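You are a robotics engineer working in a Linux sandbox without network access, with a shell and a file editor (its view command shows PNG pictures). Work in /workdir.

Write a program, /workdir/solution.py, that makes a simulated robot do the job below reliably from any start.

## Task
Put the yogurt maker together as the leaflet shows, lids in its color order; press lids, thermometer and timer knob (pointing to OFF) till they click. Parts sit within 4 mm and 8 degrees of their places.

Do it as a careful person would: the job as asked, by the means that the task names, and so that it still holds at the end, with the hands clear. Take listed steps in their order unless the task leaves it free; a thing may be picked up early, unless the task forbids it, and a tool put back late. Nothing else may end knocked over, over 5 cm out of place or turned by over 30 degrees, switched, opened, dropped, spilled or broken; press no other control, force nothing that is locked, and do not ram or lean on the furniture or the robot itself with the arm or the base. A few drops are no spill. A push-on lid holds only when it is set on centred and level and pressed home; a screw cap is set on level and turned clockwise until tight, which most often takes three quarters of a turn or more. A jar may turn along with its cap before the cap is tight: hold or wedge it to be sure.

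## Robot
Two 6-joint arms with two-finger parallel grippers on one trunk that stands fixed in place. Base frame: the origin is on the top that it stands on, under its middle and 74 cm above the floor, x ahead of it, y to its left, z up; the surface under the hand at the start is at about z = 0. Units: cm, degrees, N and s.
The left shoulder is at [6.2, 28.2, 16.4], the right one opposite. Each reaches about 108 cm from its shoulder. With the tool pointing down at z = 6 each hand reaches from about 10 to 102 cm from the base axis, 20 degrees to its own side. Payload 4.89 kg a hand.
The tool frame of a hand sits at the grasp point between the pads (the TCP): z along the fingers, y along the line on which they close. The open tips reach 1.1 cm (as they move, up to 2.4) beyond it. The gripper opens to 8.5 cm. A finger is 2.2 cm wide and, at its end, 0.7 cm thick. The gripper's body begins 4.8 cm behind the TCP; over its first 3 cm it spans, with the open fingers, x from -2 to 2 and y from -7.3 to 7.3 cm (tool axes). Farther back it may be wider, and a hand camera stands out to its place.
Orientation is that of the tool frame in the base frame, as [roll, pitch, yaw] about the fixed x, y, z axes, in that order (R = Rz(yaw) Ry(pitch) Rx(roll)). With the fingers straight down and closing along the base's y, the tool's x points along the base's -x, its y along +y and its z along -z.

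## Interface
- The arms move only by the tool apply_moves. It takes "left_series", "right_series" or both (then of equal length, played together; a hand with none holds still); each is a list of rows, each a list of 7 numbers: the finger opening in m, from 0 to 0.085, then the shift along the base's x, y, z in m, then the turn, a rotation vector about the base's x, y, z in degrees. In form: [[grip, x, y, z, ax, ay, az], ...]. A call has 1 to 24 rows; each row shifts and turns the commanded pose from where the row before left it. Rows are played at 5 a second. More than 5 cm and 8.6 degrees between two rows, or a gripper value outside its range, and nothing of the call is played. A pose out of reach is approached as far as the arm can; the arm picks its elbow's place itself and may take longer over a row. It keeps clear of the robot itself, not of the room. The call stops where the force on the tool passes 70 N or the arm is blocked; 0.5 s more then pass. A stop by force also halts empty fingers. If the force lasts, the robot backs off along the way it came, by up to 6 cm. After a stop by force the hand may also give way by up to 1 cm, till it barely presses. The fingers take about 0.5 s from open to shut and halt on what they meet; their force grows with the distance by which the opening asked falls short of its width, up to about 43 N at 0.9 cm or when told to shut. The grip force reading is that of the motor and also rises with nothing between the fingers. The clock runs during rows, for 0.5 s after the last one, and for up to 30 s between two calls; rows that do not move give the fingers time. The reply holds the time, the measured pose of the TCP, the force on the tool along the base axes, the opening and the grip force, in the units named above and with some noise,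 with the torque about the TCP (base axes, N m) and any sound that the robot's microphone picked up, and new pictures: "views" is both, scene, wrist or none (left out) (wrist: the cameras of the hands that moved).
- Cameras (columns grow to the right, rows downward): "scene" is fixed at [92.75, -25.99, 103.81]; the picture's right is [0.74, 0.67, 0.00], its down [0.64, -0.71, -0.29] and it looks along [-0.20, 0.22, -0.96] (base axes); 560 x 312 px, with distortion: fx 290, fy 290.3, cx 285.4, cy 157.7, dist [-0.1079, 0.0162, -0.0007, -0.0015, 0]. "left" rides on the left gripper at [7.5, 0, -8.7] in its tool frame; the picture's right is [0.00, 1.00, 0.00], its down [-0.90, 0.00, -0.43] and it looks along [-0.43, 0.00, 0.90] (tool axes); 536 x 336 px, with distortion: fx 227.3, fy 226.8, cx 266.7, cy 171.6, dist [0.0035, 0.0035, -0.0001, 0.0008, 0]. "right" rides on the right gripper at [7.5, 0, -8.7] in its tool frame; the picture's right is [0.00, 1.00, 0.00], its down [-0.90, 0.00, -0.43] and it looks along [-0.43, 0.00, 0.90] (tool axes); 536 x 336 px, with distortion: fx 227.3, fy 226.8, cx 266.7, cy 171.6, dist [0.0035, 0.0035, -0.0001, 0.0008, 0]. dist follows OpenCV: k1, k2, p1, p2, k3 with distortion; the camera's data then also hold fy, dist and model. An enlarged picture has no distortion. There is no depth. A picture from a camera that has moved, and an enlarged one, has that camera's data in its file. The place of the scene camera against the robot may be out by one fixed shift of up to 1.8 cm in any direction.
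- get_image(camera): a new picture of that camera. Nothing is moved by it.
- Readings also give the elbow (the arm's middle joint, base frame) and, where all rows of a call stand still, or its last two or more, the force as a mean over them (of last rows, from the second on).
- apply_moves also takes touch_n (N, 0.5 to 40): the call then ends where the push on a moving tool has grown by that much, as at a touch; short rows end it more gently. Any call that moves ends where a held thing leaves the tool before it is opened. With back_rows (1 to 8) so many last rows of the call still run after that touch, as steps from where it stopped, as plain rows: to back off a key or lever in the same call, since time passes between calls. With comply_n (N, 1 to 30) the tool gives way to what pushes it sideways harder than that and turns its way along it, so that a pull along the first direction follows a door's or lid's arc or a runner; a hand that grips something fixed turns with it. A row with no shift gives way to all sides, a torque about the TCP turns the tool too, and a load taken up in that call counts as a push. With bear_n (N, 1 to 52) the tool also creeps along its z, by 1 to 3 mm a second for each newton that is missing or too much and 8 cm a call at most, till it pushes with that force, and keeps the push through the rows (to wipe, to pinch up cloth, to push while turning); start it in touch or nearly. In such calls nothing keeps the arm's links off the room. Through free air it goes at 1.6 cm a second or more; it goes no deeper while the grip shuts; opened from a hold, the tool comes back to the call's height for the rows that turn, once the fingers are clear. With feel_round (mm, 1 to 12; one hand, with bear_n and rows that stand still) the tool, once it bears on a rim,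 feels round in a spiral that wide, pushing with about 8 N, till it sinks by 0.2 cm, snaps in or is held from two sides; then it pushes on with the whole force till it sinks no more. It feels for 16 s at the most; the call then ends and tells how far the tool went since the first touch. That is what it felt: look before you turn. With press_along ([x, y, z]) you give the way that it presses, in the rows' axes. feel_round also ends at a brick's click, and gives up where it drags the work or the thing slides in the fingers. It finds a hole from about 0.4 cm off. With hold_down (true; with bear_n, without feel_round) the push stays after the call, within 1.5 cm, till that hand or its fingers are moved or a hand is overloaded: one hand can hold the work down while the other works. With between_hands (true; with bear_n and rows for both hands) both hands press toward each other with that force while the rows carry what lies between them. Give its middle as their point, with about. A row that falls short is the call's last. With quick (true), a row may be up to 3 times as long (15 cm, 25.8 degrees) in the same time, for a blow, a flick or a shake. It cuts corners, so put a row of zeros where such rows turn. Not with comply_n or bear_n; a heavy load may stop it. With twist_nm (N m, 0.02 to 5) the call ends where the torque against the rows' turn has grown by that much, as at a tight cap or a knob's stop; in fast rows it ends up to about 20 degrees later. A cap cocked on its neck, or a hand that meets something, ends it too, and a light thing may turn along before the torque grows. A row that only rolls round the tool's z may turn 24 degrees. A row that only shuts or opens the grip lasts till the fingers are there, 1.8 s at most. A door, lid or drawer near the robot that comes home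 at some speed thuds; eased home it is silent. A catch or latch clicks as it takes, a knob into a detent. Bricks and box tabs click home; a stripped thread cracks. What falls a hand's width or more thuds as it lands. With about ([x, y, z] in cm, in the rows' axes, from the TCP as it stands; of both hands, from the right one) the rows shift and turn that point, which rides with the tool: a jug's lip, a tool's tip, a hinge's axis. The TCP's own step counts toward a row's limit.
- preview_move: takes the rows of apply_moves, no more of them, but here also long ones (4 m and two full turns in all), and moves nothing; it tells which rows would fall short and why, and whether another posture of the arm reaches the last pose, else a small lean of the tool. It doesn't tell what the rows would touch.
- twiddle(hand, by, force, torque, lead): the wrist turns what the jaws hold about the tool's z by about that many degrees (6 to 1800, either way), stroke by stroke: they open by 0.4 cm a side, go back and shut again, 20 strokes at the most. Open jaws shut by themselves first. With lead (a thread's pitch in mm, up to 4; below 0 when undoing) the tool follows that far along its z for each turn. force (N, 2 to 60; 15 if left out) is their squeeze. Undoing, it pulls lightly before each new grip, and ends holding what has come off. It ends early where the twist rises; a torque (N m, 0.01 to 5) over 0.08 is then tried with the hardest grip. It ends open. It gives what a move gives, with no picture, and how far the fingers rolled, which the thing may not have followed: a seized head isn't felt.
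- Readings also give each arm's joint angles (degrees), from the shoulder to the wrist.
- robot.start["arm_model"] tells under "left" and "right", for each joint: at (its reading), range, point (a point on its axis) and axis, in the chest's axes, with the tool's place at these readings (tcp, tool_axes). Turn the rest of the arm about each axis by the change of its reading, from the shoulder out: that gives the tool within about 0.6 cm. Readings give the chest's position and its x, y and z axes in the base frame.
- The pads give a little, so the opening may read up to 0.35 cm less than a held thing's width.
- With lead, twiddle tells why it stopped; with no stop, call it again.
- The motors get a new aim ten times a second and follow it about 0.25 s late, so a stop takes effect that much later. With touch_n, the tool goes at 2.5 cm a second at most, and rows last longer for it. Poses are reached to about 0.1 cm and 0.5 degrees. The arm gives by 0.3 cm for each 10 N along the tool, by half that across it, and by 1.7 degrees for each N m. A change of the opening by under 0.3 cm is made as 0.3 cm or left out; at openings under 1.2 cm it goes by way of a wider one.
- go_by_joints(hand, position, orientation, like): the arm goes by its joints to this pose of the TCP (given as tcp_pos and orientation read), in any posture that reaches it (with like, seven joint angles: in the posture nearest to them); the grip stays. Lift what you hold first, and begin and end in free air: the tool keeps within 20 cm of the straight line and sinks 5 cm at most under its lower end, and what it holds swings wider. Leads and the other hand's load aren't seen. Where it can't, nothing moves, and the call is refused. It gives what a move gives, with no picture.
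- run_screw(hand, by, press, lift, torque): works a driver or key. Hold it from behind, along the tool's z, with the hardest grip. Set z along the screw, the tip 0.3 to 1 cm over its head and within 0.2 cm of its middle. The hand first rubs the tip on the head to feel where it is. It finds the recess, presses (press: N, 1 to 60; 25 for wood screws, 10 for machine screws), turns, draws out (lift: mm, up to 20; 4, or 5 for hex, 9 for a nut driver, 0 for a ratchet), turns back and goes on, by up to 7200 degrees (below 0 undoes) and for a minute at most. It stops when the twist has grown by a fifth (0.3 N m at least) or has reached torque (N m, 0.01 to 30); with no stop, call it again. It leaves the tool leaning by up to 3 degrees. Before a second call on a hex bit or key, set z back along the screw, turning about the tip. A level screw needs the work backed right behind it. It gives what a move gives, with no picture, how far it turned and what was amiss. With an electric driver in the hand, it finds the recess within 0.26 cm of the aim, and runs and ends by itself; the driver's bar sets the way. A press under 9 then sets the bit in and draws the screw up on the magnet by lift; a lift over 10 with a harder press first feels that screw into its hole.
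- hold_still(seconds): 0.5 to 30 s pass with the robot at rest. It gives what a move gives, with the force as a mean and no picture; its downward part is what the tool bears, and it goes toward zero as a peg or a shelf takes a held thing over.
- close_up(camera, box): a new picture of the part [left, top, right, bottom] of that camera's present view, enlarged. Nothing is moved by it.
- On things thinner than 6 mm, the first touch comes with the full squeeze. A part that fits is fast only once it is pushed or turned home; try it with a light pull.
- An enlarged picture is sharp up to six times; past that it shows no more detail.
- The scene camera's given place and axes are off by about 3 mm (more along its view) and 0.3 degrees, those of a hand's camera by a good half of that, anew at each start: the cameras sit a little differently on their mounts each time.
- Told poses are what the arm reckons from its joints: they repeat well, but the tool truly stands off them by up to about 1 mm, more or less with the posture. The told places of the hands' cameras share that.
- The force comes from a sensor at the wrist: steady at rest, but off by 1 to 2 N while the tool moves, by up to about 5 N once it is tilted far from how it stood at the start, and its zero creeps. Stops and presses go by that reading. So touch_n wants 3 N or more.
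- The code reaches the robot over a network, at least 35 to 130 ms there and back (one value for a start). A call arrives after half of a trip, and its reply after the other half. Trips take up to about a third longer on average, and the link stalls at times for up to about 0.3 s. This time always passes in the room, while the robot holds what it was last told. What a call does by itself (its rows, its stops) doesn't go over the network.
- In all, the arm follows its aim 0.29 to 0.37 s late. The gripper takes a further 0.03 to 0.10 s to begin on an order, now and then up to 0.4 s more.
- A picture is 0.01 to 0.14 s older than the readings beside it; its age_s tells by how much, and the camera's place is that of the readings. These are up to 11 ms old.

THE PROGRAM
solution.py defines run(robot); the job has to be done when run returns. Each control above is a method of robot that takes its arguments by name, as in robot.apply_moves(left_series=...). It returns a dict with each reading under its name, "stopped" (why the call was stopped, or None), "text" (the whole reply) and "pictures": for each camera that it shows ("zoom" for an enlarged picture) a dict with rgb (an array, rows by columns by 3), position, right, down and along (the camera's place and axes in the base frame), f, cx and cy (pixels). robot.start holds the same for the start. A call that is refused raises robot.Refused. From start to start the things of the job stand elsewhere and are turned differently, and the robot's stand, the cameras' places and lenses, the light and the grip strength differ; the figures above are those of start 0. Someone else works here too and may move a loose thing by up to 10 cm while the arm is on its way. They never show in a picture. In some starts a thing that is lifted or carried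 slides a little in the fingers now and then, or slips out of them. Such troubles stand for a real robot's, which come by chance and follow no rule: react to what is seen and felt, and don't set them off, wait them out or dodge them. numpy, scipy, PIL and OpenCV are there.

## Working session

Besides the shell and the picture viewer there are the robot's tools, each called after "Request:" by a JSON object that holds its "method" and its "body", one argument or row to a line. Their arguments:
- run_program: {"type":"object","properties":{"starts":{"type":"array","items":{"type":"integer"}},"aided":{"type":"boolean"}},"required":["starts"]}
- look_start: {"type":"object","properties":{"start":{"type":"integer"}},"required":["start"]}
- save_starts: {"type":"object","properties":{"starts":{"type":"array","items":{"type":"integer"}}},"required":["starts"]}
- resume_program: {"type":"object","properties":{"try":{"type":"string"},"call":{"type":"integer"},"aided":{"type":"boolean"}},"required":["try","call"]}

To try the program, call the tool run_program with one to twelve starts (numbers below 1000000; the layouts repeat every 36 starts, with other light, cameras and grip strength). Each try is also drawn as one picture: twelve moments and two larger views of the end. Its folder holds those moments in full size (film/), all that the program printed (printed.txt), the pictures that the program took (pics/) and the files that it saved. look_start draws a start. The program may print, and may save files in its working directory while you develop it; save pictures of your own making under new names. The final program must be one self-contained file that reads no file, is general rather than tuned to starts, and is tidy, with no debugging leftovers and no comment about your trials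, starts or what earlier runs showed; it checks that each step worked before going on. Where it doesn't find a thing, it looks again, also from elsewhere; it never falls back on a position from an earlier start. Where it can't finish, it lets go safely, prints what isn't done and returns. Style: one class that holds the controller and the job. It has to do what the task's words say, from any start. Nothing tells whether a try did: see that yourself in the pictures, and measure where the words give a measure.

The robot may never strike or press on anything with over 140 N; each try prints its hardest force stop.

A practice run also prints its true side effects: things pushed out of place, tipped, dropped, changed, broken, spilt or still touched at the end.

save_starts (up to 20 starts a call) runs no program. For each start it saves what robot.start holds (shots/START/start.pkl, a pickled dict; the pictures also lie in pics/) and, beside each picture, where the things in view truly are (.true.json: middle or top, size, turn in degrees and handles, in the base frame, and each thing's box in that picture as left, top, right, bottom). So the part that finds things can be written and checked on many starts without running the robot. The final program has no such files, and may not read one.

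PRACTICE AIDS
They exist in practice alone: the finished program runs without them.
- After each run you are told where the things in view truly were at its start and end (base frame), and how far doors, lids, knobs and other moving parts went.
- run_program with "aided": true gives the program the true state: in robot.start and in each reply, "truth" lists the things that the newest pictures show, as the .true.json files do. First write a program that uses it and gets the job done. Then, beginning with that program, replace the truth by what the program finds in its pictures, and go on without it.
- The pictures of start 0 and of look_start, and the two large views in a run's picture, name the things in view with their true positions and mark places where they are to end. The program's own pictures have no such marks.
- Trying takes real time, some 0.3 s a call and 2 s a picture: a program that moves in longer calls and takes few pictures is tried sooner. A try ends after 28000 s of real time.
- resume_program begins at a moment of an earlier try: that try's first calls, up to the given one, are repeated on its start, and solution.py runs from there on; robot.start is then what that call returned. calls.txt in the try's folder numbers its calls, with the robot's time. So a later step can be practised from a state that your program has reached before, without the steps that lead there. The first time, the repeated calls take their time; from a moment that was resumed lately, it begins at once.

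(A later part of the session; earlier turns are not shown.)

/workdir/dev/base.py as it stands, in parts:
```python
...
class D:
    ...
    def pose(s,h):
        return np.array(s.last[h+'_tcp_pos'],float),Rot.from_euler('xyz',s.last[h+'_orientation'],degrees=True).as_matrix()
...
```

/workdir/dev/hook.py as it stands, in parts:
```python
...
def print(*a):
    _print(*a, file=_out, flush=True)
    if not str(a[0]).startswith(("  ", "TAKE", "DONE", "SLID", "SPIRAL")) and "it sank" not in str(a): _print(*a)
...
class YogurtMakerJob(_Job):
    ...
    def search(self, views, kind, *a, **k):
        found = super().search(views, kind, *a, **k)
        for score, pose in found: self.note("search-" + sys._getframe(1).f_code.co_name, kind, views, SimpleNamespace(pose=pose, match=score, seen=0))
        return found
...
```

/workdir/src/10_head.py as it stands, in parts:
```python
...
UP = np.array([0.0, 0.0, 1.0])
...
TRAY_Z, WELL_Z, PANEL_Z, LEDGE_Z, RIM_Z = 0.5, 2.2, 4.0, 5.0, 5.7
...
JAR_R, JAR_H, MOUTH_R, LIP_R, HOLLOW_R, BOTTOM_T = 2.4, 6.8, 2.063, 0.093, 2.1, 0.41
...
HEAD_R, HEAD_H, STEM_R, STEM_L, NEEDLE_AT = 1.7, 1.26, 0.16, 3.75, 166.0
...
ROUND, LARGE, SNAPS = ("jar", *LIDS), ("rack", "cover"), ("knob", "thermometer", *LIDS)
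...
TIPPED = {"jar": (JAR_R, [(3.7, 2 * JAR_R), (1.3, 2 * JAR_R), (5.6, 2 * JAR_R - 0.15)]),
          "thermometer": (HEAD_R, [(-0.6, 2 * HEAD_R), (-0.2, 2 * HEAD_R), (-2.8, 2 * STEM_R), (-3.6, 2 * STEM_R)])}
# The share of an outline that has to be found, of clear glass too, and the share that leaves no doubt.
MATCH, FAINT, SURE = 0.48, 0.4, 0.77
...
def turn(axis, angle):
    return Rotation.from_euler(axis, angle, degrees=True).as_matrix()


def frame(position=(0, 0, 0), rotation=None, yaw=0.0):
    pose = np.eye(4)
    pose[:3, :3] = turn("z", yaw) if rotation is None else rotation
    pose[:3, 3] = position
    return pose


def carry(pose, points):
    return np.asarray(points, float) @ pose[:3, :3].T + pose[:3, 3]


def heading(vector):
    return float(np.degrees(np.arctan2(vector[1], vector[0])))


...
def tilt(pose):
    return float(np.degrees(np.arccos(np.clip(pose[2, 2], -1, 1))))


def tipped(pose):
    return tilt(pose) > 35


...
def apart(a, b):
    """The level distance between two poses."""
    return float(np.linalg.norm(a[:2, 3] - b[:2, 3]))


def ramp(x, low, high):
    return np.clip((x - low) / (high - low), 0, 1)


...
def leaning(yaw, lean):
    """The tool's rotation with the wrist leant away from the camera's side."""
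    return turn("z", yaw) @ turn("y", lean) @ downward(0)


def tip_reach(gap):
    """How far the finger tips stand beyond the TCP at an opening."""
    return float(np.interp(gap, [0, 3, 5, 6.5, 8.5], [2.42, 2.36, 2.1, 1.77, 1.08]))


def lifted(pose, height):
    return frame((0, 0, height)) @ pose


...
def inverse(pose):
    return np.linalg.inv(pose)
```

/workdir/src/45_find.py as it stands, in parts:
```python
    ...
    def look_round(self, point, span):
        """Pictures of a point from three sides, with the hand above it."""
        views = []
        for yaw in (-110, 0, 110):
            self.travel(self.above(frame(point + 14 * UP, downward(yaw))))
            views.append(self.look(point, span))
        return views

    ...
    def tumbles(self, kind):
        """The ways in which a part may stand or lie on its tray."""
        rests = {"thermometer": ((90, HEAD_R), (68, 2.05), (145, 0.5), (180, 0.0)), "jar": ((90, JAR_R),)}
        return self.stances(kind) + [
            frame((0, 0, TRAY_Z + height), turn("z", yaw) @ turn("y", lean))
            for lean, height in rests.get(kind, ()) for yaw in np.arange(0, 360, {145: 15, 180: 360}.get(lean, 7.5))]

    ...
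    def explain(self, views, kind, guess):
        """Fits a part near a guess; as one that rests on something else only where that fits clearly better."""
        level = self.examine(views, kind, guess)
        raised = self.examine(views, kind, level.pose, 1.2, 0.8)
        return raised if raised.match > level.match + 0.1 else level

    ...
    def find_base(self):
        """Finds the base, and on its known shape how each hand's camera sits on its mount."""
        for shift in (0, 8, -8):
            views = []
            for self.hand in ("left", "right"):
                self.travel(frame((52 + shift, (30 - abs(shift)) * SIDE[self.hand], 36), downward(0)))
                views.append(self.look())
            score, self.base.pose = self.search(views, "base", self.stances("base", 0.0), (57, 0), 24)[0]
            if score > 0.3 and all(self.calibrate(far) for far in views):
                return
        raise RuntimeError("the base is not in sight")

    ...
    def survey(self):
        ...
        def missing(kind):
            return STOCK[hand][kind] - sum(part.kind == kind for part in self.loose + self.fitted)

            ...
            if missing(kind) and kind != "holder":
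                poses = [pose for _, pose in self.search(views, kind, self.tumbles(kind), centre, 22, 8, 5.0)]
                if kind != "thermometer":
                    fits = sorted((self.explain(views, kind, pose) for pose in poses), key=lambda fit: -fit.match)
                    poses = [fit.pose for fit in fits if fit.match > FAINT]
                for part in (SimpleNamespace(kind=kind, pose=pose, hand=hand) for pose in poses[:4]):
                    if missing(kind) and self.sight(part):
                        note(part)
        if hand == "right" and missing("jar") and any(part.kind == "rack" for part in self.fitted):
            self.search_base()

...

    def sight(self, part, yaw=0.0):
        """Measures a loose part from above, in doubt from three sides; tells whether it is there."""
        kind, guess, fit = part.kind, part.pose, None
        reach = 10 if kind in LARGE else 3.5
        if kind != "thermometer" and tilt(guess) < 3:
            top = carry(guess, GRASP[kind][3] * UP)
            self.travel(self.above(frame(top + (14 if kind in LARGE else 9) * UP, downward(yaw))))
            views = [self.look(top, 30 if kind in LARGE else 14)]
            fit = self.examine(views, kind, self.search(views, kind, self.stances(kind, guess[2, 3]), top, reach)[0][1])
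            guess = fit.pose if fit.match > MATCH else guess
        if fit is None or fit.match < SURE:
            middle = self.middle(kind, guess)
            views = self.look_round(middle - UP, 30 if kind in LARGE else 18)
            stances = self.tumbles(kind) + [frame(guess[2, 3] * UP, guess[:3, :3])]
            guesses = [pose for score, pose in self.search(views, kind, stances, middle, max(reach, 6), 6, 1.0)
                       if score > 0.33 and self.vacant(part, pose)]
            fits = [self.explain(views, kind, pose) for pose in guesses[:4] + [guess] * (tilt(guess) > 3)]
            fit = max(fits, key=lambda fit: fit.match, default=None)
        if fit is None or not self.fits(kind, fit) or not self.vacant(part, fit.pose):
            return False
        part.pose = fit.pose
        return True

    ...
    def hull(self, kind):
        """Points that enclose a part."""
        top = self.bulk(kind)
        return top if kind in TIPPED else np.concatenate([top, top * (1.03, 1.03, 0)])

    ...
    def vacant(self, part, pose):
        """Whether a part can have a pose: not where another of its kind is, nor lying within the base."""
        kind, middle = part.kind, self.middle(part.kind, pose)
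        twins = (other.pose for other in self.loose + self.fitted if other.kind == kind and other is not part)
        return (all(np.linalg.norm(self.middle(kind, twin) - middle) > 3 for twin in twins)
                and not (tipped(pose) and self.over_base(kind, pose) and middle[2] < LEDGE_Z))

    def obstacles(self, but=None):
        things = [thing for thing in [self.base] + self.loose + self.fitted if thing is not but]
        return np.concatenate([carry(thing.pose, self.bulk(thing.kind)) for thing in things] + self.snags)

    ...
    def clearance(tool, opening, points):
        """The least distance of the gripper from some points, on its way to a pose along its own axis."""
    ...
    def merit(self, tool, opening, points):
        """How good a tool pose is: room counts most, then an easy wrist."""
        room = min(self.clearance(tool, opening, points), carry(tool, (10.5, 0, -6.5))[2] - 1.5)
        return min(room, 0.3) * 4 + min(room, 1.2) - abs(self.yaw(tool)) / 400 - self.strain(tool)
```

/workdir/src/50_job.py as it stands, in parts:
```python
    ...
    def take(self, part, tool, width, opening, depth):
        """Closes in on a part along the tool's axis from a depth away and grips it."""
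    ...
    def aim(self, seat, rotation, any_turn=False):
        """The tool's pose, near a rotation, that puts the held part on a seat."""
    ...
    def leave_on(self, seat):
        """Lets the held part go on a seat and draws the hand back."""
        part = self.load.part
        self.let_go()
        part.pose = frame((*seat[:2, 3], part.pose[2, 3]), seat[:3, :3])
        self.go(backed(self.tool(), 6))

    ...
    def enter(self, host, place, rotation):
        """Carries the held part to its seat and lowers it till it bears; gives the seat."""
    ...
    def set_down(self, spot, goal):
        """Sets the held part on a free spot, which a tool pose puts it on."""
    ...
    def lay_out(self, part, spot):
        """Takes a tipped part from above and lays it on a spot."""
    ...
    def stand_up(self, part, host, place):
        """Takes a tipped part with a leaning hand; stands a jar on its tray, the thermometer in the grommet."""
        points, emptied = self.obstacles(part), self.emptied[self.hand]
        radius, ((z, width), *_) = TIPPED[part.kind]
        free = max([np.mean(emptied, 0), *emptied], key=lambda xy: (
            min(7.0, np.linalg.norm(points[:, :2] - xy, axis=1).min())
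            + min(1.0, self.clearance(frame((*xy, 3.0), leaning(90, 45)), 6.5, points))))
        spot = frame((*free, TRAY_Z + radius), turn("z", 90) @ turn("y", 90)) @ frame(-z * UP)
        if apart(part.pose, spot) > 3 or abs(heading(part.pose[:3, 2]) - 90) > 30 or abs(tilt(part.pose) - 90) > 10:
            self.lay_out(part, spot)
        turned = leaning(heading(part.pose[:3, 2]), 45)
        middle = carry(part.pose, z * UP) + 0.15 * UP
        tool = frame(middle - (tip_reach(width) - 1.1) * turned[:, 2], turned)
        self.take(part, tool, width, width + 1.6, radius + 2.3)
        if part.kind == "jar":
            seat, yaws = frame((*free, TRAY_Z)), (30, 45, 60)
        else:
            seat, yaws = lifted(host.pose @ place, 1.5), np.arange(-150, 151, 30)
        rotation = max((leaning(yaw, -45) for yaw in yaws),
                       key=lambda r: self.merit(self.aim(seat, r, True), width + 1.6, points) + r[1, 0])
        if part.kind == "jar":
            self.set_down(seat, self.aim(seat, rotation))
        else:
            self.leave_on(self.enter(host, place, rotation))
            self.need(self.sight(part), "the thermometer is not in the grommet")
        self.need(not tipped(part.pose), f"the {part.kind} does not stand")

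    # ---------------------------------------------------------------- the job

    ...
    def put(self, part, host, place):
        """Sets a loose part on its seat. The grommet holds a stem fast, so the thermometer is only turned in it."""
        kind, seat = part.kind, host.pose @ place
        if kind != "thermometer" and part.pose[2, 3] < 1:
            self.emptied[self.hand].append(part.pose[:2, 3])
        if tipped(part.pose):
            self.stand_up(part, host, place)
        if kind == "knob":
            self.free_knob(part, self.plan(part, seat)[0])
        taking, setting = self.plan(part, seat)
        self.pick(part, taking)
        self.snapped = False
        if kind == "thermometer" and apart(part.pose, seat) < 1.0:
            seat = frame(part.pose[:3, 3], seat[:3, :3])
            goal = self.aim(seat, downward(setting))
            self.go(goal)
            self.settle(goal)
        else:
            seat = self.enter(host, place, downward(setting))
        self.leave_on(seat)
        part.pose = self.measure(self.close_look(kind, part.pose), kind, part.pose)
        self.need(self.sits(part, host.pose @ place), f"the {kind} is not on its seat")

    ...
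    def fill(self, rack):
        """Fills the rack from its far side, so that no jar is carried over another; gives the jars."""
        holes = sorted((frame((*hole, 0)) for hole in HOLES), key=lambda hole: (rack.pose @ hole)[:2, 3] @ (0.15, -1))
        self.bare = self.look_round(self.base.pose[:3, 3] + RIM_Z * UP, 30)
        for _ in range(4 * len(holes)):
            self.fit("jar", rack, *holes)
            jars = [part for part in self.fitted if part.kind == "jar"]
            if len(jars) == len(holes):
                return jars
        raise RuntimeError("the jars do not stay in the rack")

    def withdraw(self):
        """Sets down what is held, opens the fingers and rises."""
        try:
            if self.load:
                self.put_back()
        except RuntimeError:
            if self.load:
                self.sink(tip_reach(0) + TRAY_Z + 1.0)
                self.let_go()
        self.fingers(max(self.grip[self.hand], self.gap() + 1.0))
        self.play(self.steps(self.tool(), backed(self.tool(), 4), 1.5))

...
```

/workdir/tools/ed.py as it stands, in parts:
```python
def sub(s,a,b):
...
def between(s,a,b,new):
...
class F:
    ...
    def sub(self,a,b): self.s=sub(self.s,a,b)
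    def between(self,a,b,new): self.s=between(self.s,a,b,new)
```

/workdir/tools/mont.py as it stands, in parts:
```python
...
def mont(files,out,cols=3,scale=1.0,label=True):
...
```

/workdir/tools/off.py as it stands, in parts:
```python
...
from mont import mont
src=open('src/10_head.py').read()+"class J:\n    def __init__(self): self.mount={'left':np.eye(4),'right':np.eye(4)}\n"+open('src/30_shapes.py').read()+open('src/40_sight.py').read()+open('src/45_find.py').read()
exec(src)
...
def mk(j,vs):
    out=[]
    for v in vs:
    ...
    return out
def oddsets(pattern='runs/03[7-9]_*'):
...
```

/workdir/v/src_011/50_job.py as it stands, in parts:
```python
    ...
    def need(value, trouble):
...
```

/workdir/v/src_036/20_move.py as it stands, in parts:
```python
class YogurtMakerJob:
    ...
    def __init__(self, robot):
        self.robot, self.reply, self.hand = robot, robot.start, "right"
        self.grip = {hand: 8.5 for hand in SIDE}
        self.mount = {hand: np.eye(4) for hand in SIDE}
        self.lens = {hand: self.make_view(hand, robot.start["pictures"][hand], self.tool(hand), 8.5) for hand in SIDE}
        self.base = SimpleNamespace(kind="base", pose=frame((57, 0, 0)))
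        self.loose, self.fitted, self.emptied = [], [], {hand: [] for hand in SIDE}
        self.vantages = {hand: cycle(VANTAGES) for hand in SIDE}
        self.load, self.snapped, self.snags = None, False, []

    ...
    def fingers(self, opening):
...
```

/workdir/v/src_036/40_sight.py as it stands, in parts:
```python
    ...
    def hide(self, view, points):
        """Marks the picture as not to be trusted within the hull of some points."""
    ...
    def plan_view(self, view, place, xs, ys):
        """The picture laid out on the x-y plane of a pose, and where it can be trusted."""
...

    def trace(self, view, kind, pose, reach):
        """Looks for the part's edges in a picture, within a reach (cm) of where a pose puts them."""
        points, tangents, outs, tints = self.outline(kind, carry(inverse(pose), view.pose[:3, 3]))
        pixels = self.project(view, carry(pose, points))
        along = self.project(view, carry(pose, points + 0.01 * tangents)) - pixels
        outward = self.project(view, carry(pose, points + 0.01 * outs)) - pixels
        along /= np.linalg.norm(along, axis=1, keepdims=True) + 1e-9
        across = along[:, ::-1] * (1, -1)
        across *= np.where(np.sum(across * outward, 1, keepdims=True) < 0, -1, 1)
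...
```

View /workdir/v/a.png

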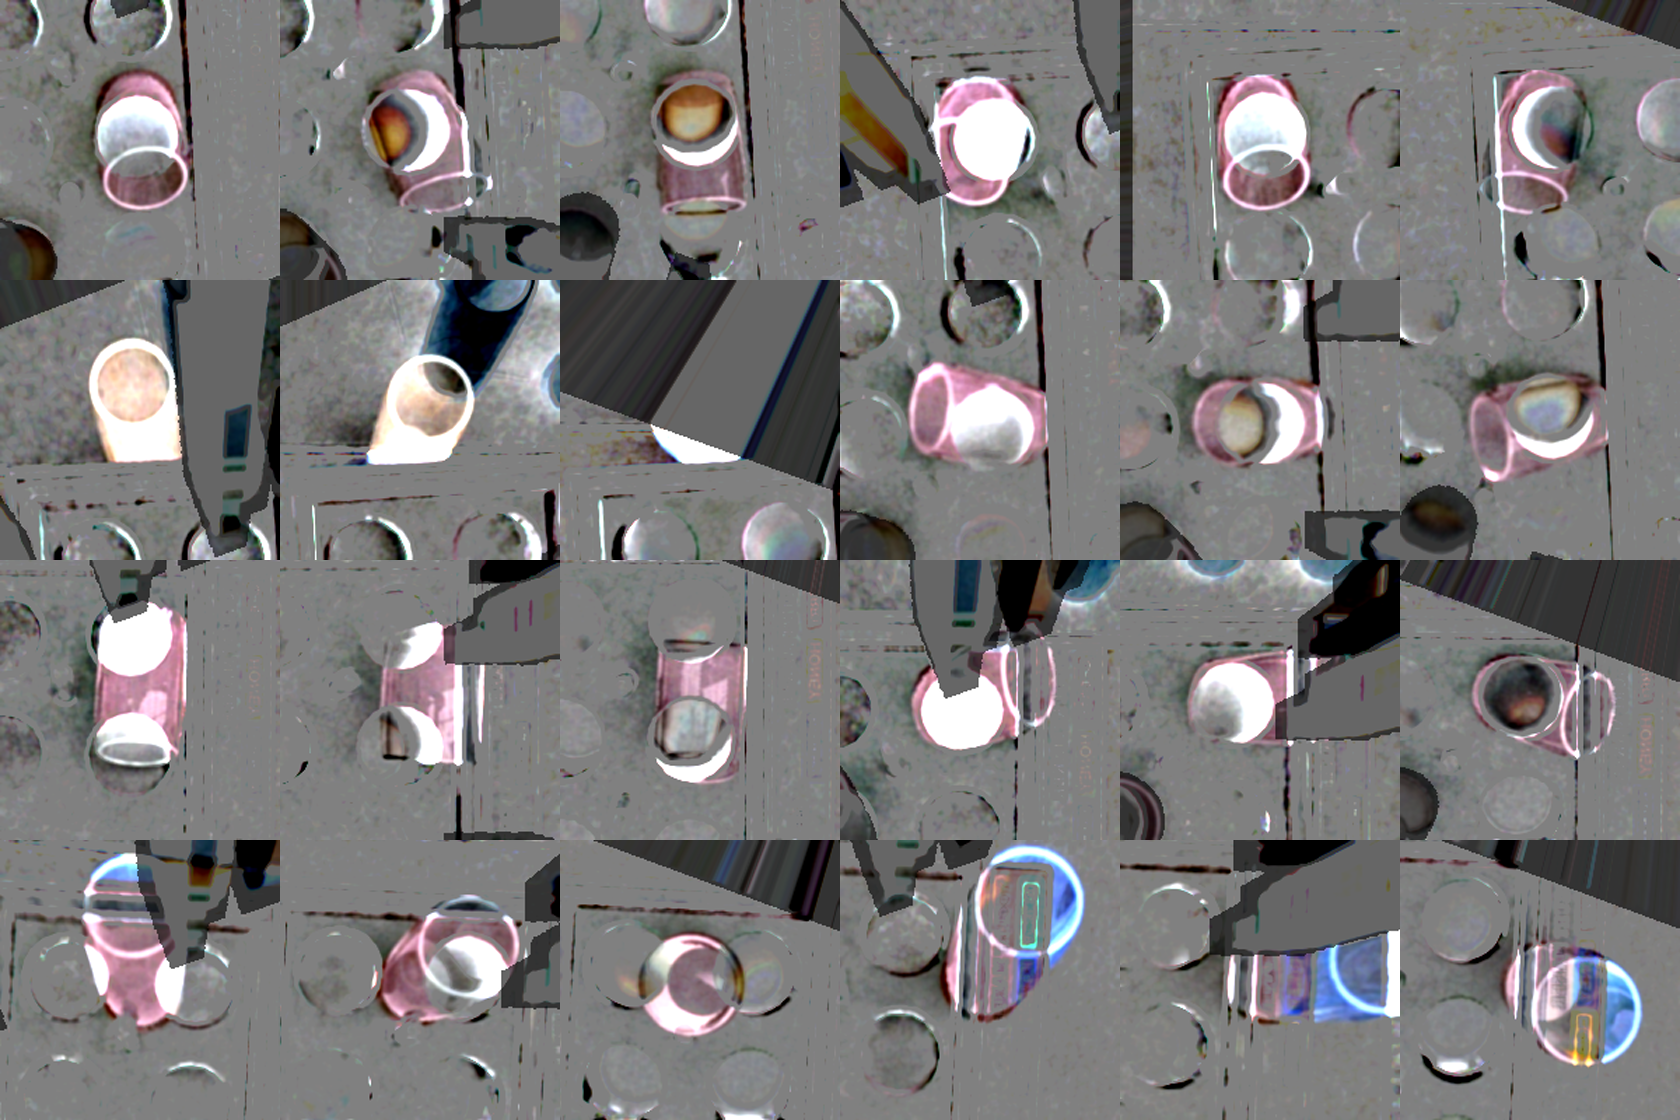

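```bash
cd /workdir; cat > tools/t33.py <<'E'
exec(open('tools/off.py').read())
j=J(); S=oddsets('runs/038*')
P=dict(lo=0.015,hi=0.05,k=0.35,neg=1.0,s0=0.05,s1=0.15,edge=0); P.update(eval('dict(%s)'%sys.argv[1]))
def newly_pale(self, view, before, place, steps):
    (now, free), (old, was_free) = (self.plan_view(v, place, steps, steps) for v in (view, before))
    now, old = (np.log(cv2.GaussianBlur(rgb, (0, 0), 1.0) + 8) for rgb in (now, old))
    old += np.median((now - old)[free * was_free > 0], 0)
    near=np.ones((3,3))
    white=np.median(old[old.min(2)>np.percentile(old.min(2),90)]-old[old.min(2)>np.percentile(old.min(2),90)].mean(1,keepdims=True),0)*P.get('wb',0)
    colour=cv2.erode(np.ptp(old-white,axis=2),near)
    pale=np.maximum(colour-np.ptp(now-white,axis=2),P['k']*(now.min(2)-cv2.dilate(old.min(2),near)))
    pale=ramp(pale,P['lo'],P['hi'])
    return (pale-P['neg']*(1-pale)*ramp(colour,P['s0'],P['s1']))*free*was_free
def silhouette(eyes, points, marks, start):
    rng=np.random.default_rng(0)
    best=np.array([[*start,0,0,0]],float); spread=np.array([1.2,1.2,1.5,.8,.8,.8])
    for _ in range(8):
        trials=best[rng.integers(len(best),size=1200)]+spread*rng.normal(size=(1200,6))
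        trials[:,3:]/=np.linalg.norm(trials[:,3:],axis=1,keepdims=True)
        score=0
        for eye,mark in zip(eyes,marks):
            rays=(points-eye).astype(np.float32); rays/=np.linalg.norm(rays,axis=1,keepdims=True)
            way=(trials[:,:3]-eye).astype(np.float32); axis=trials[:,3:].astype(np.float32)
            slope=axis@rays.T; level=np.sum(way*axis,1,keepdims=True); ahead=way@rays.T
            nearest=(ahead-level*slope)/(1.0001-slope**2)
            t=np.clip(nearest,level/slope-abs(JAR_H/2/slope),level/slope+abs(JAR_H/2/slope))
            miss=np.sum(way*way,1,keepdims=True)-2*t*ahead+t*t-(t*slope-level)**2
            score=score+(miss<(JAR_R-0.1)**2)@mark
        best=trials[np.argsort(-score)[:40]]; spread=spread*0.6
    return score.max(),best[0]
ims=[]
for name,e,o in S:
    t0=time.time(); views,bare=mk(j,e['wide']),mk(j,e['bare']); place=frame(e['base'][:3,3]+RIM_Z*UP); steps=np.arange(-24,24,0.15)
    for v in views:
        for p in e['known']: j.hide(v,carry(p,j.hull('jar')))
    marks=np.array([newly_pale(j,v,b,place,steps) for v,b in zip(views,bare)])
    heat=cv2.GaussianBlur(np.maximum(marks,-0.3).mean(0),(0,0),12); r,c=np.unravel_index(heat.argmax(),heat.shape)
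    grid=carry(place,np.stack([*np.meshgrid(steps,steps),0*heat],-1)); start=grid[r,c]
    keep=(np.linalg.norm(grid-start,axis=2)<9)&(np.indices(heat.shape)%3==0).all(0)
    sm=np.array([cv2.blur(m,(3,3)) for m in marks])
    sc,b=silhouette([v.pose[:3,3] for v in views],grid[keep],sm[:,keep].astype(np.float32),start)
    true=o['pose']; m=carry(true,3.4*UP); ang=np.degrees(np.arccos(abs(b[3:]@true[:3,2])))
    near=mk(j,o['near']); out=[]
    for s in (1,-1)*P['edge']:
        ax=s*b[3:]; pose=frame(b[:3],turn('z',heading(ax))@turn('y',np.degrees(np.arccos(ax[2]))))@frame(-3.4*UP)
        fit=j.explain(near,'jar',pose); out.append(f"m{fit.match:.2f} d{np.linalg.norm(fit.pose[:3,3]-true[:3,3]):.2f} a{np.degrees(np.arccos(min(1,fit.pose[:3,2]@true[:3,2]))):.0f}")
    print(name,o['true']['tilt'],f'heat {heat.max():.2f} off {np.linalg.norm((start-m)[:2]):.1f} score {sc*.45**2/3:.1f} err',b[:3]-m,f'ang {ang:.0f}',out,f'{time.time()-t0:.1f}s',flush=True)
    ims.append((127+127*marks.transpose(1,2,0)).clip(0,255).astype(np.uint8))
mont(ims,P.get('out','v/a.png'),6,1)
E
export OMP_NUM_THREADS=1 OPENBLAS_NUM_THREADS=1; python3 tools/t33.py "" > v/o1.txt 2>&1 & python3 tools/t33.py "neg=0.6,wb=1,out='v/b.png'" > v/o2.txt 2>&1; wait; cat v/o1.txt; echo; cat v/o2.txt
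```

```text
038_start14 56 heat 0.25 off 11.2 score 10.9 err [-4.11 -8.71  2.62] ang 15 [] 0.6s
038_start14 54 heat 0.30 off 22.3 score 17.8 err [ -2.73 -16.59   3.83] ang 84 [] 0.4s
038_start14 52 heat 0.30 off 16.3 score 18.9 err [ 6.22 -9.78  3.59] ang 83 [] 0.4s
038_start14 3 heat 0.39 off 0.6 score 25.3 err [-0.06 -0.04  4.74] ang 13 [] 0.5s
038_start14 90 heat 0.33 off 0.8 score 10.8 err [ 0.71 -0.4  -1.61] ang 70 [] 0.5s
038_start17 46 heat 0.41 off 0.2 score 21.8 err [-0.01  0.07  0.18] ang 2 [] 0.5s
038_start20 90 heat 0.37 off 0.7 score 11.7 err [-0.06 -0.19 -0.38] ang 5 [] 0.5s
038_start20 56 heat 0.29 off 17.4 score 22.8 err [ -1.43 -12.95   4.95] ang 83 [] 0.5s
038_start20 0 heat 0.30 off 11.6 score 22.1 err [ 1.87 -7.3   2.59] ang 82 [] 0.5s
038_start27 72 heat 0.40 off 0.7 score 18.2 err [ 0.09 -0.02 -0.3 ] ang 8 [] 0.6s
038_start27 28 heat 0.15 off 2.2 score 7.1 err [-0.28  0.22  0.38] ang 10 [] 0.5s
038_start27 65 heat 0.34 off 0.9 score 14.8 err [-0.37 -0.36  1.14] ang 39 [] 0.5s
038_start3 90 heat 0.56 off 0.8 score 25.3 err [-0.01  0.09  0.2 ] ang 3 [] 0.5s
038_start3 43 heat 0.36 off 0.2 score 14.6 err [0.16 0.09 0.36] ang 3 [] 0.5s
038_start5 0 heat 0.16 off 13.3 score 6.4 err [ -0.32 -10.49   0.65] ang 44 [] 0.4s
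038_start5 0 heat 0.23 off 4.5 score 13.7 err [ 0.18 -0.23 -0.03] ang 6 [] 0.5s

038_start14 56 heat 0.39 off 0.3 score 18.2 err [ 0.06 -0.06 -0.01] ang 2 [] 0.6s
038_start14 54 heat 0.43 off 0.6 score 20.1 err [-0.04  0.09  0.11] ang 2 [] 0.5s
038_start14 52 heat 0.51 off 0.5 score 21.3 err [0.04 0.08 0.04] ang 2 [] 0.5s
038_start14 3 heat 0.43 off 0.4 score 19.6 err [1.41 1.1  4.03] ang 48 [] 0.5s
038_start14 90 heat 0.55 off 0.6 score 26.0 err [0.09 0.39 0.88] ang 11 [] 0.6s
038_start17 46 heat 0.44 off 0.4 score 22.5 err [-0.04  0.11  0.38] ang 2 [] 0.5s
038_start20 90 heat 0.66 off 0.7 score 31.5 err [-0.01  0.24  0.34] ang 8 [] 0.5s
038_start20 56 heat 0.41 off 0.4 score 21.1 err [-0.06 -0.09  0.35] ang 3 [] 0.5s
038_start20 0 heat 0.43 off 0.5 score 22.8 err [0.03 0.11 0.28] ang 1 [] 0.5s
038_start27 72 heat 0.57 off 1.0 score 27.3 err [-0.05  0.11  0.42] ang 4 [] 0.6s
038_start27 28 heat 0.16 off 2.2 score 7.5 err [-1.89  1.86  3.35] ang 63 [] 0.5s
038_start27 65 heat 0.35 off 1.0 score 15.7 err [-0.35 -0.27  0.8 ] ang 28 [] 0.6s
038_start3 90 heat 0.57 off 0.9 score 26.0 err [0.05 0.14 0.82] ang 30 [] 0.6s
038_start3 43 heat 0.41 off 0.2 score 17.0 err [-0.04  0.09  0.16] ang 2 [] 0.5s
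038_start5 0 heat 0.39 off 0.5 score 19.7 err [0.07 0.13 0.31] ang 5 [] 0.6s
038_start5 0 heat 0.32 off 2.0 score 30.2 err [-0.16 -0.03  0.27] ang 3 [] 0.5s
```

View /workdir/v/a.png

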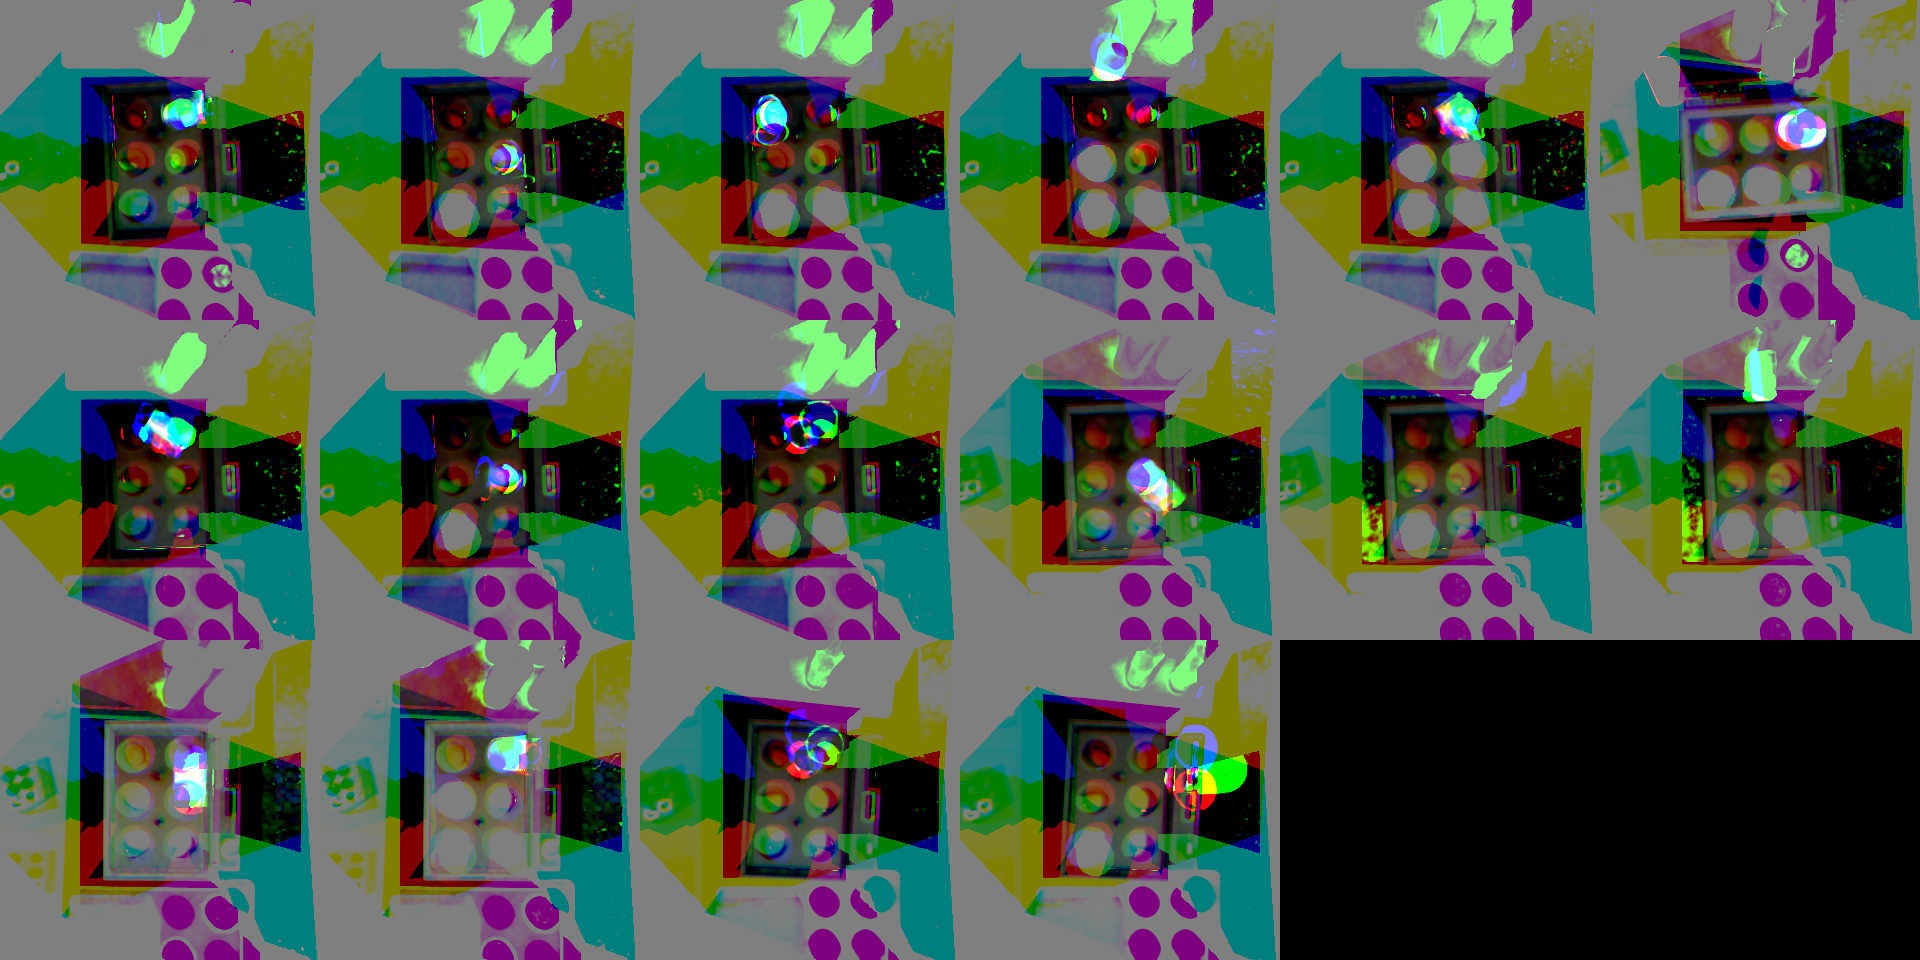

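```bash
cd /workdir; export OMP_NUM_THREADS=1 OPENBLAS_NUM_THREADS=1; for p in "neg=0.8,wb=1" "neg=1,wb=1" "neg=0.8,wb=1,s0=0.03,s1=0.1" "neg=0.8,wb=1,lo=0.01,hi=0.04" "neg=0.8,wb=1,lo=0.02,hi=0.06" "neg=0.8,wb=1,k=0.6" "neg=1,wb=1,s0=0.03,s1=0.1,lo=0.01,hi=0.035" ; do echo "$p: " $(python3 tools/t33.py "$p" | python3 -c "
import sys,re,numpy as np
for l in sys.stdin:
    e=np.array(re.search(r'err \[(.*?)\]',l).group(1).split(),float); print(f'{np.linalg.norm(e):.1f}/'+re.search(r'ang (\d+)',l).group(1),end=' ')"); done
```

```text
neg=0.8,wb=1:  0.2/2 0.1/1 0.2/1 4.0/55 0.5/6 0.3/2 0.3/9 0.3/3 0.2/1 0.6/7 1.7/13 0.8/32 0.7/37 0.1/3 0.3/2 0.3/3
neg=1,wb=1:  0.2/3 0.1/3 0.2/1 4.1/54 0.5/3 0.2/1 0.3/6 0.2/2 0.2/0 0.3/3 0.6/7 0.6/30 0.8/35 0.2/3 0.3/4 0.2/1
neg=0.8,wb=1,s0=0.03,s1=0.1:  0.2/4 0.3/2 0.1/4 2.6/87 0.5/7 0.3/2 0.2/6 0.2/4 0.2/0 0.2/4 0.5/6 0.6/28 0.3/3 0.1/4 0.1/6 0.2/2
neg=0.8,wb=1,lo=0.01,hi=0.04:  0.1/3 0.2/1 0.2/2 4.4/48 0.6/7 0.5/1 0.5/7 0.4/4 0.3/2 0.5/3 0.5/11 1.0/28 1.0/34 0.1/0 0.2/4 0.2/3
neg=0.8,wb=1,lo=0.02,hi=0.06:  0.3/4 0.2/3 0.1/2 4.0/56 0.6/2 0.1/2 0.2/7 0.3/1 0.2/1 0.3/3 0.9/8 0.8/33 0.4/30 0.1/4 0.2/4 0.1/3
neg=0.8,wb=1,k=0.6:  0.1/3 0.1/1 0.2/1 4.4/46 0.6/8 0.2/1 0.4/10 0.2/1 0.3/0 0.6/6 4.7/73 1.0/31 0.6/33 0.1/1 0.2/4 0.3/2
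neg=1,wb=1,s0=0.03,s1=0.1,lo=0.01,hi=0.035:  0.1/3 0.1/1 0.2/2 3.7/55 0.3/1 0.2/1 0.3/8 0.2/3 0.2/1 0.4/4 2.1/12 1.1/37 0.5/32 0.1/3 0.1/4 0.2/1
```

```bash
cd /workdir; cat tools/ed.py; python3 - <<'E'
exec(open('tools/ed.py').read())
with F('src/10_head.py') as f:
    f.sub('''# The share of an outline that has to be found''','''# The tilts at which they come to rest, flat or leaning on something, with the heights of their origins.
RESTS = {"jar": ((90, JAR_R), (66, 1.6), (27, 0.6)), "thermometer": ((90, HEAD_R), (68, 2.05), (145, 0.5), (180, 0.0))}
# Their headings when a leaning hand takes them: its wrist is then away from the leaflet and high above the table.
LAID = {"jar": -70, "thermometer": 90}
# The share of an outline that has to be found''')
    f.sub('''        self.load, self.snapped, self.snags = None, False, []''','''        self.load, self.snapped, self.snags, self.bare = None, False, [], []''')
with F('src/40_sight.py') as f:
    f.sub('''    def trace(self, view, kind, pose, reach):''','''    def paled(self, view, before, place, steps):
        """A plan view of where a picture is paler than an earlier one (+1) and where its colour has stayed (-1)."""
        (now, free), (old, was_free) = (self.plan_view(v, place, steps, steps) for v in (view, before))
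        now, old = (np.log(cv2.GaussianBlur(rgb, (0, 0), 1.0) + 8) for rgb in (now, old))
        trusted, near = free * was_free > 0, np.ones((3, 3))
        old -= np.median(old[old.min(2) >= np.percentile(old.min(2), 90)], 0)
        now -= np.median((now - old)[trusted], 0)
        colour = cv2.erode(np.ptp(old, axis=2), near)
        loss = np.maximum(colour - np.ptp(now, axis=2), 0.35 * (now.min(2) - cv2.dilate(old.min(2), near)))
        pale = ramp(loss, 0.015, 0.05)
        return cv2.blur((pale - 0.85 * (1 - pale) * ramp(colour, 0.03, 0.1)) * trusted, (3, 3))

    @staticmethod
    def silhouette(views, points, marks, start):
        """The pose of a jar near a start that covers the most of what some views have marked at some points."""
        rng, best = np.random.default_rng(0), np.array([[*start, 0, 0, 0]])
        for share in 0.6 ** np.arange(8):
            trials = rng.choice(best, 1200) + share * rng.normal(0, (1.2, 1.2, 1.5, 0.8, 0.8, 0.8), (1200, 6))
            trials[:, 3:] /= np.linalg.norm(trials[:, 3:], axis=1, keepdims=True)
            score = np.zeros(len(trials))
            for view, mark in zip(views, marks):
                rays, way = points - view.pose[:3, 3], trials[:, :3] - view.pose[:3, 3]
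                rays /= np.linalg.norm(rays, axis=1, keepdims=True)
                slope, ahead = trials[:, 3:] @ rays.T + 1e-9, way @ rays.T
                level, half = np.sum(way * trials[:, 3:], 1, keepdims=True), JAR_H / 2 / np.abs(slope)
                t = np.clip((ahead - level * slope) / (1.0001 - slope ** 2), level / slope - half, level / slope + half)
                off_axis = np.sum(way * way, 1, keepdims=True) - 2 * t * ahead + t * t - (t * slope - level) ** 2
                score += (off_axis < (JAR_R - 0.1) ** 2) @ mark
            best = trials[np.argsort(-score)[:40]]
        middle, axis = best[0, :3], best[0, 3:] * np.sign(best[0, 5])
        return frame(middle - axis * JAR_H / 2, turn("z", heading(axis)) @ turn("y", np.degrees(np.arccos(axis[2]))))

    def trace(self, view, kind, pose, reach):''')
with F('src/45_find.py') as f:
    f.sub('''        rests = {"thermometer": ((90, HEAD_R), (68, 2.05), (145, 0.5), (180, 0.0)), "jar": ((90, JAR_R),)}
''','')
    f.sub('''for lean, height in rests.get(kind, ()) for yaw in np.arange(0, 360, {145: 15, 180: 360}.get(lean, 7.5))]''',
          '''for lean, height in RESTS.get(kind, ())
            for yaw in np.arange(0, 360, {27: 15, 145: 15, 180: 360}.get(lean, 7.5))]''')
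    f.between('''        if hand == "right" and missing("jar")''','''    def sight(self''','''        if hand == "right" and self.bare and missing("jar"):
            self.search_base(missing("jar"))

    def look_at_base(self):
        self.fingers(8.5)
        return self.look_round(self.base.pose[:3, 3] + RIM_Z * UP, 30)

    def search_base(self, count):
        """Lists jars that have fallen on the base: it has paled there since it was seen without jars."""
        views, place, steps = self.look_at_base(), lifted(frame(self.base.pose[:3, 3]), RIM_Z), np.arange(-24, 24, 0.15)
        for view in views:
            for jar in (part for part in self.loose + self.fitted if part.kind == "jar"):
                self.hide(view, carry(jar.pose, self.hull("jar")))
        marks = np.array([self.paled(view, before, place, steps) for view, before in zip(views, self.bare)])
        heat = cv2.GaussianBlur(np.maximum(marks, -0.3).mean(0), (0, 0), 12)[::3, ::3]
        points = carry(place, np.stack([*np.meshgrid(steps[::3], steps[::3]), 0 * heat], -1))
        for _ in range(count + 2):
            if count and heat.max() > 0.1:
                start = points[np.unravel_index(np.argmax(heat), heat.shape)]
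                distance = np.linalg.norm(points - start, axis=2)
                pose = self.silhouette(views, points[distance < 9], marks[:, ::3, ::3][:, distance < 9], start)
                part, heat = SimpleNamespace(kind="jar", pose=pose, hand=self.hand), heat * (distance > 5)
                if self.sight(part):
                    self.loose.append(part)
                    count -= 1

''')
    f.sub('''            fits = [self.explain(views, kind, pose) for pose in guesses[:4] + [guess] * (tilt(guess) > 3)]
''','''                       if score > 0.33 and self.vacant(part, pose)][:4]
            if kind == "jar":
                guesses += [guess, guess @ frame(JAR_H * UP, turn("y", 180))]
            fits = [self.explain(views, kind, pose) for pose in guesses]
''')
    f.sub('''                       if score > 0.33 and self.vacant(part, pose)]
                       if score''','''                       if score''')
with F('src/50_job.py') as f:
    f.between('''        points, emptied = self.obstacles(part), self.emptied[self.hand]''','''    # ---------------------------------------------------------------- the job''','''        kind, points, emptied = part.kind, self.obstacles(part), self.emptied[self.hand]
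        radius, ((z, width), *_) = TIPPED[kind]
        yaws = np.arange(105, 166, 15) if kind == "jar" else np.arange(-150, 151, 30)

        def room(xy):
            taking = self.clearance(frame((*xy, 3.0), leaning(LAID[kind], 45)), 6.5, points)
            setting = max(self.clearance(frame((*xy, 5.0), leaning(yaw, -45)), 6.5, points) for yaw in yaws)
            return min(7.0, np.linalg.norm(points[:, :2] - xy, axis=1).min()) + 3 * min(1.0, taking, setting)

        free = max([np.mean(emptied, 0), *emptied], key=room)
        spot = frame((*free, TRAY_Z + radius), turn("z", LAID[kind]) @ turn("y", 90)) @ frame(-z * UP)
        if apart(part.pose, spot) > 3 or part.pose[:3, 2] @ spot[:3, 2] < 0.9 or abs(tilt(part.pose) - 90) > 10:
            self.lay_out(part, spot)
        turned = leaning(heading(part.pose[:3, 2]), 45)
        middle = carry(part.pose, z * UP) + 0.15 * UP
        tool = frame(middle - (tip_reach(width) - 1.1) * turned[:, 2], turned)
        self.take(part, tool, width, width + 1.6, radius + 2.3)
        seat = frame((*free, TRAY_Z)) if kind == "jar" else lifted(host.pose @ place, 1.5)
        rotation = max((leaning(yaw, -45) for yaw in yaws),
                       key=lambda r: self.merit(self.aim(seat, r, True), width + 1.6, points) + r[1, 0])
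        if kind == "jar":
            self.set_down(seat, self.aim(seat, rotation))
        else:
            self.leave_on(self.enter(host, place, rotation))
            self.need(self.sight(part), "the thermometer is not in the grommet")
        self.need(not tipped(part.pose), f"the {kind} does not stand")

''')
    f.sub('''        if kind != "thermometer" and part.pose[2, 3] < 1:''','''        if kind in ROUND + LARGE and abs(part.pose[2, 3] - TRAY_Z) < 0.25:''')
    f.between('''        self.bare = self.look_round''','''    def withdraw''','''        self.bare = self.look_at_base()
        return [self.fit("jar", rack, *holes) for _ in holes]

''')
E
sed -n '/def sight/,/return True/p' src/45_find.py; awk 'length>120' src/*.py
cat > tools/t35.py <<'E'
exec(open('tools/off.py').read())
import types
S=oddsets('runs/03[78]*')[int(sys.argv[1])::2]
for name,e,o in S:
    j=J(); t0=time.time(); j.hand='right'; j.base=SimpleNamespace(kind='base',pose=e['base']); j.fitted=[]
    j.loose=[SimpleNamespace(kind='jar',pose=p,hand='right') for p in e['known']]; n=len(j.loose)
    near=mk(j,o['near']); true=o['pose']; c=np.array(o['true']['centre']); log=[]
    j.travel=lambda *a:None; j.above=lambda t:t; j.look=lambda *a:near[1]
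    def lr(p,span): log.append(round(float(np.linalg.norm((p-c)[:2])),1)); return near
    j.look_round=lr
    fits=j.fits; j.fits=lambda k,f:(log.append(f'm{f.match:.2f}'),fits(k,f))[1]
    if 'bare' in e:
        j.bare=mk(j,e['bare']); j.look_at_base=lambda:mk(j,e['wide']); j.search_base(1)
    else:
        part=SimpleNamespace(kind='jar',pose=frame((c[0]+1,c[1]-1,2.9),turn('y',90))@frame(-3.4*UP)); 
        if j.sight(part): j.loose.append(part)
    out=[f"d{np.linalg.norm(p.pose[:3,3]-true[:3,3]):.2f} a{np.degrees(np.arccos(min(1,p.pose[:3,2]@true[:3,2]))):.0f}" for p in j.loose[n:]]
    print(name,carry(inverse(e['base']),c),o['true']['tilt'],out,log,f'{time.time()-t0:.0f}s',flush=True)
E
export OMP_NUM_THREADS=1 OPENBLAS_NUM_THREADS=1; python3 tools/t35.py 0 > v/o1.txt 2>&1 & python3 tools/t35.py 1 > v/o2.txt 2>&1; wait; sort v/o1.txt v/o2.txt
```

```text
def sub(s,a,b):
    assert s.count(a)==1,(s.count(a),a); return s.replace(a,b)
def between(s,a,b,new):
    i=s.index(a); k=s.index(b,i); return s[:i]+new+s[k:]
class F:
    def __init__(self,p): self.p=p
    def __enter__(self): self.s=open(self.p).read(); return self
    def __exit__(self,t,*a):
        if t is None: open(self.p,'w').write(self.s)
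    def sub(self,a,b): self.s=sub(self.s,a,b)
    def between(self,a,b,new): self.s=between(self.s,a,b,new)
    def sight(self, part, yaw=0.0):
        """Measures a loose part from above, in doubt from three sides; tells whether it is there."""
        kind, guess, fit = part.kind, part.pose, None
        reach = 10 if kind in LARGE else 3.5
        if kind != "thermometer" and tilt(guess) < 3:
            top = carry(guess, GRASP[kind][3] * UP)
            self.travel(self.above(frame(top + (14 if kind in LARGE else 9) * UP, downward(yaw))))
            views = [self.look(top, 30 if kind in LARGE else 14)]
            fit = self.examine(views, kind, self.search(views, kind, self.stances(kind, guess[2, 3]), top, reach)[0][1])
            guess = fit.pose if fit.match > MATCH else guess
        if fit is None or fit.match < SURE:
            middle = self.middle(kind, guess)
            views = self.look_round(middle - UP, 30 if kind in LARGE else 18)
            stances = self.tumbles(kind) + [frame(guess[2, 3] * UP, guess[:3, :3])]
            guesses = [pose for score, pose in self.search(views, kind, stances, middle, max(reach, 6), 6, 1.0)
                       if score > 0.33 and self.vacant(part, pose)]
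            fits = [self.explain(views, kind, pose) for pose in guesses[:4] + [guess] * (tilt(guess) > 3)]
            fit = max(fits, key=lambda fit: fit.match, default=None)
        if fit is None or not self.fits(kind, fit) or not self.vacant(part, fit.pose):
            return False
        part.pose = fit.pose
        return True
                                                                   ~~~~~~~~~~~~~^^^
                                                                   ~~~~~~~~~~~~~^^^
    j.bare=mk(j,e['bare']); j.look_at_base=lambda:mk(j,e['wide']); j.search_base(1)
    j.bare=mk(j,e['bare']); j.look_at_base=lambda:mk(j,e['wide']); j.search_base(1)
  File "/workdir/tools/t35.py", line 13, in <module>
  File "/workdir/tools/t35.py", line 13, in <module>
037_start14 [ 0.41 -3.2   5.9 ] 56 [] [1.4, 'm0.51'] 3s
037_start14 [-6.62 -4.28  6.1 ] 111 [] [1.4, 'm0.42'] 2s
037_start15 [ 6.23 -4.13  6.2 ] 44 [] [1.4, 'm0.17'] 2s
037_start15 [15.21  6.92  4.  ] 26 [] [1.4, 'm0.31'] 5s
037_start15 [6.33 3.68 5.9 ] 56 [] [1.4, 'm0.34'] 2s
037_start28 [  6.09 -16.87   3.3 ] 68 [] [1.4, 'm0.34'] 4s
037_start28 [ 7.21 -3.09  5.9 ] 56 [] [1.4, 'm0.41'] 2s
Traceback (most recent call last):
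Traceback (most recent call last):
TypeError: J.search_base() takes 1 positional argument but 2 were given
TypeError: J.search_base() takes 1 positional argument but 2 were givenTraceback (most recent call last):
  File "<stdin>", line 8, in <module>
  File "<string>", line 10, in sub
  File "<string>", line 2, in sub
AssertionError: (0, '        self.load, self.snapped, self.snags = None, False, []')
```

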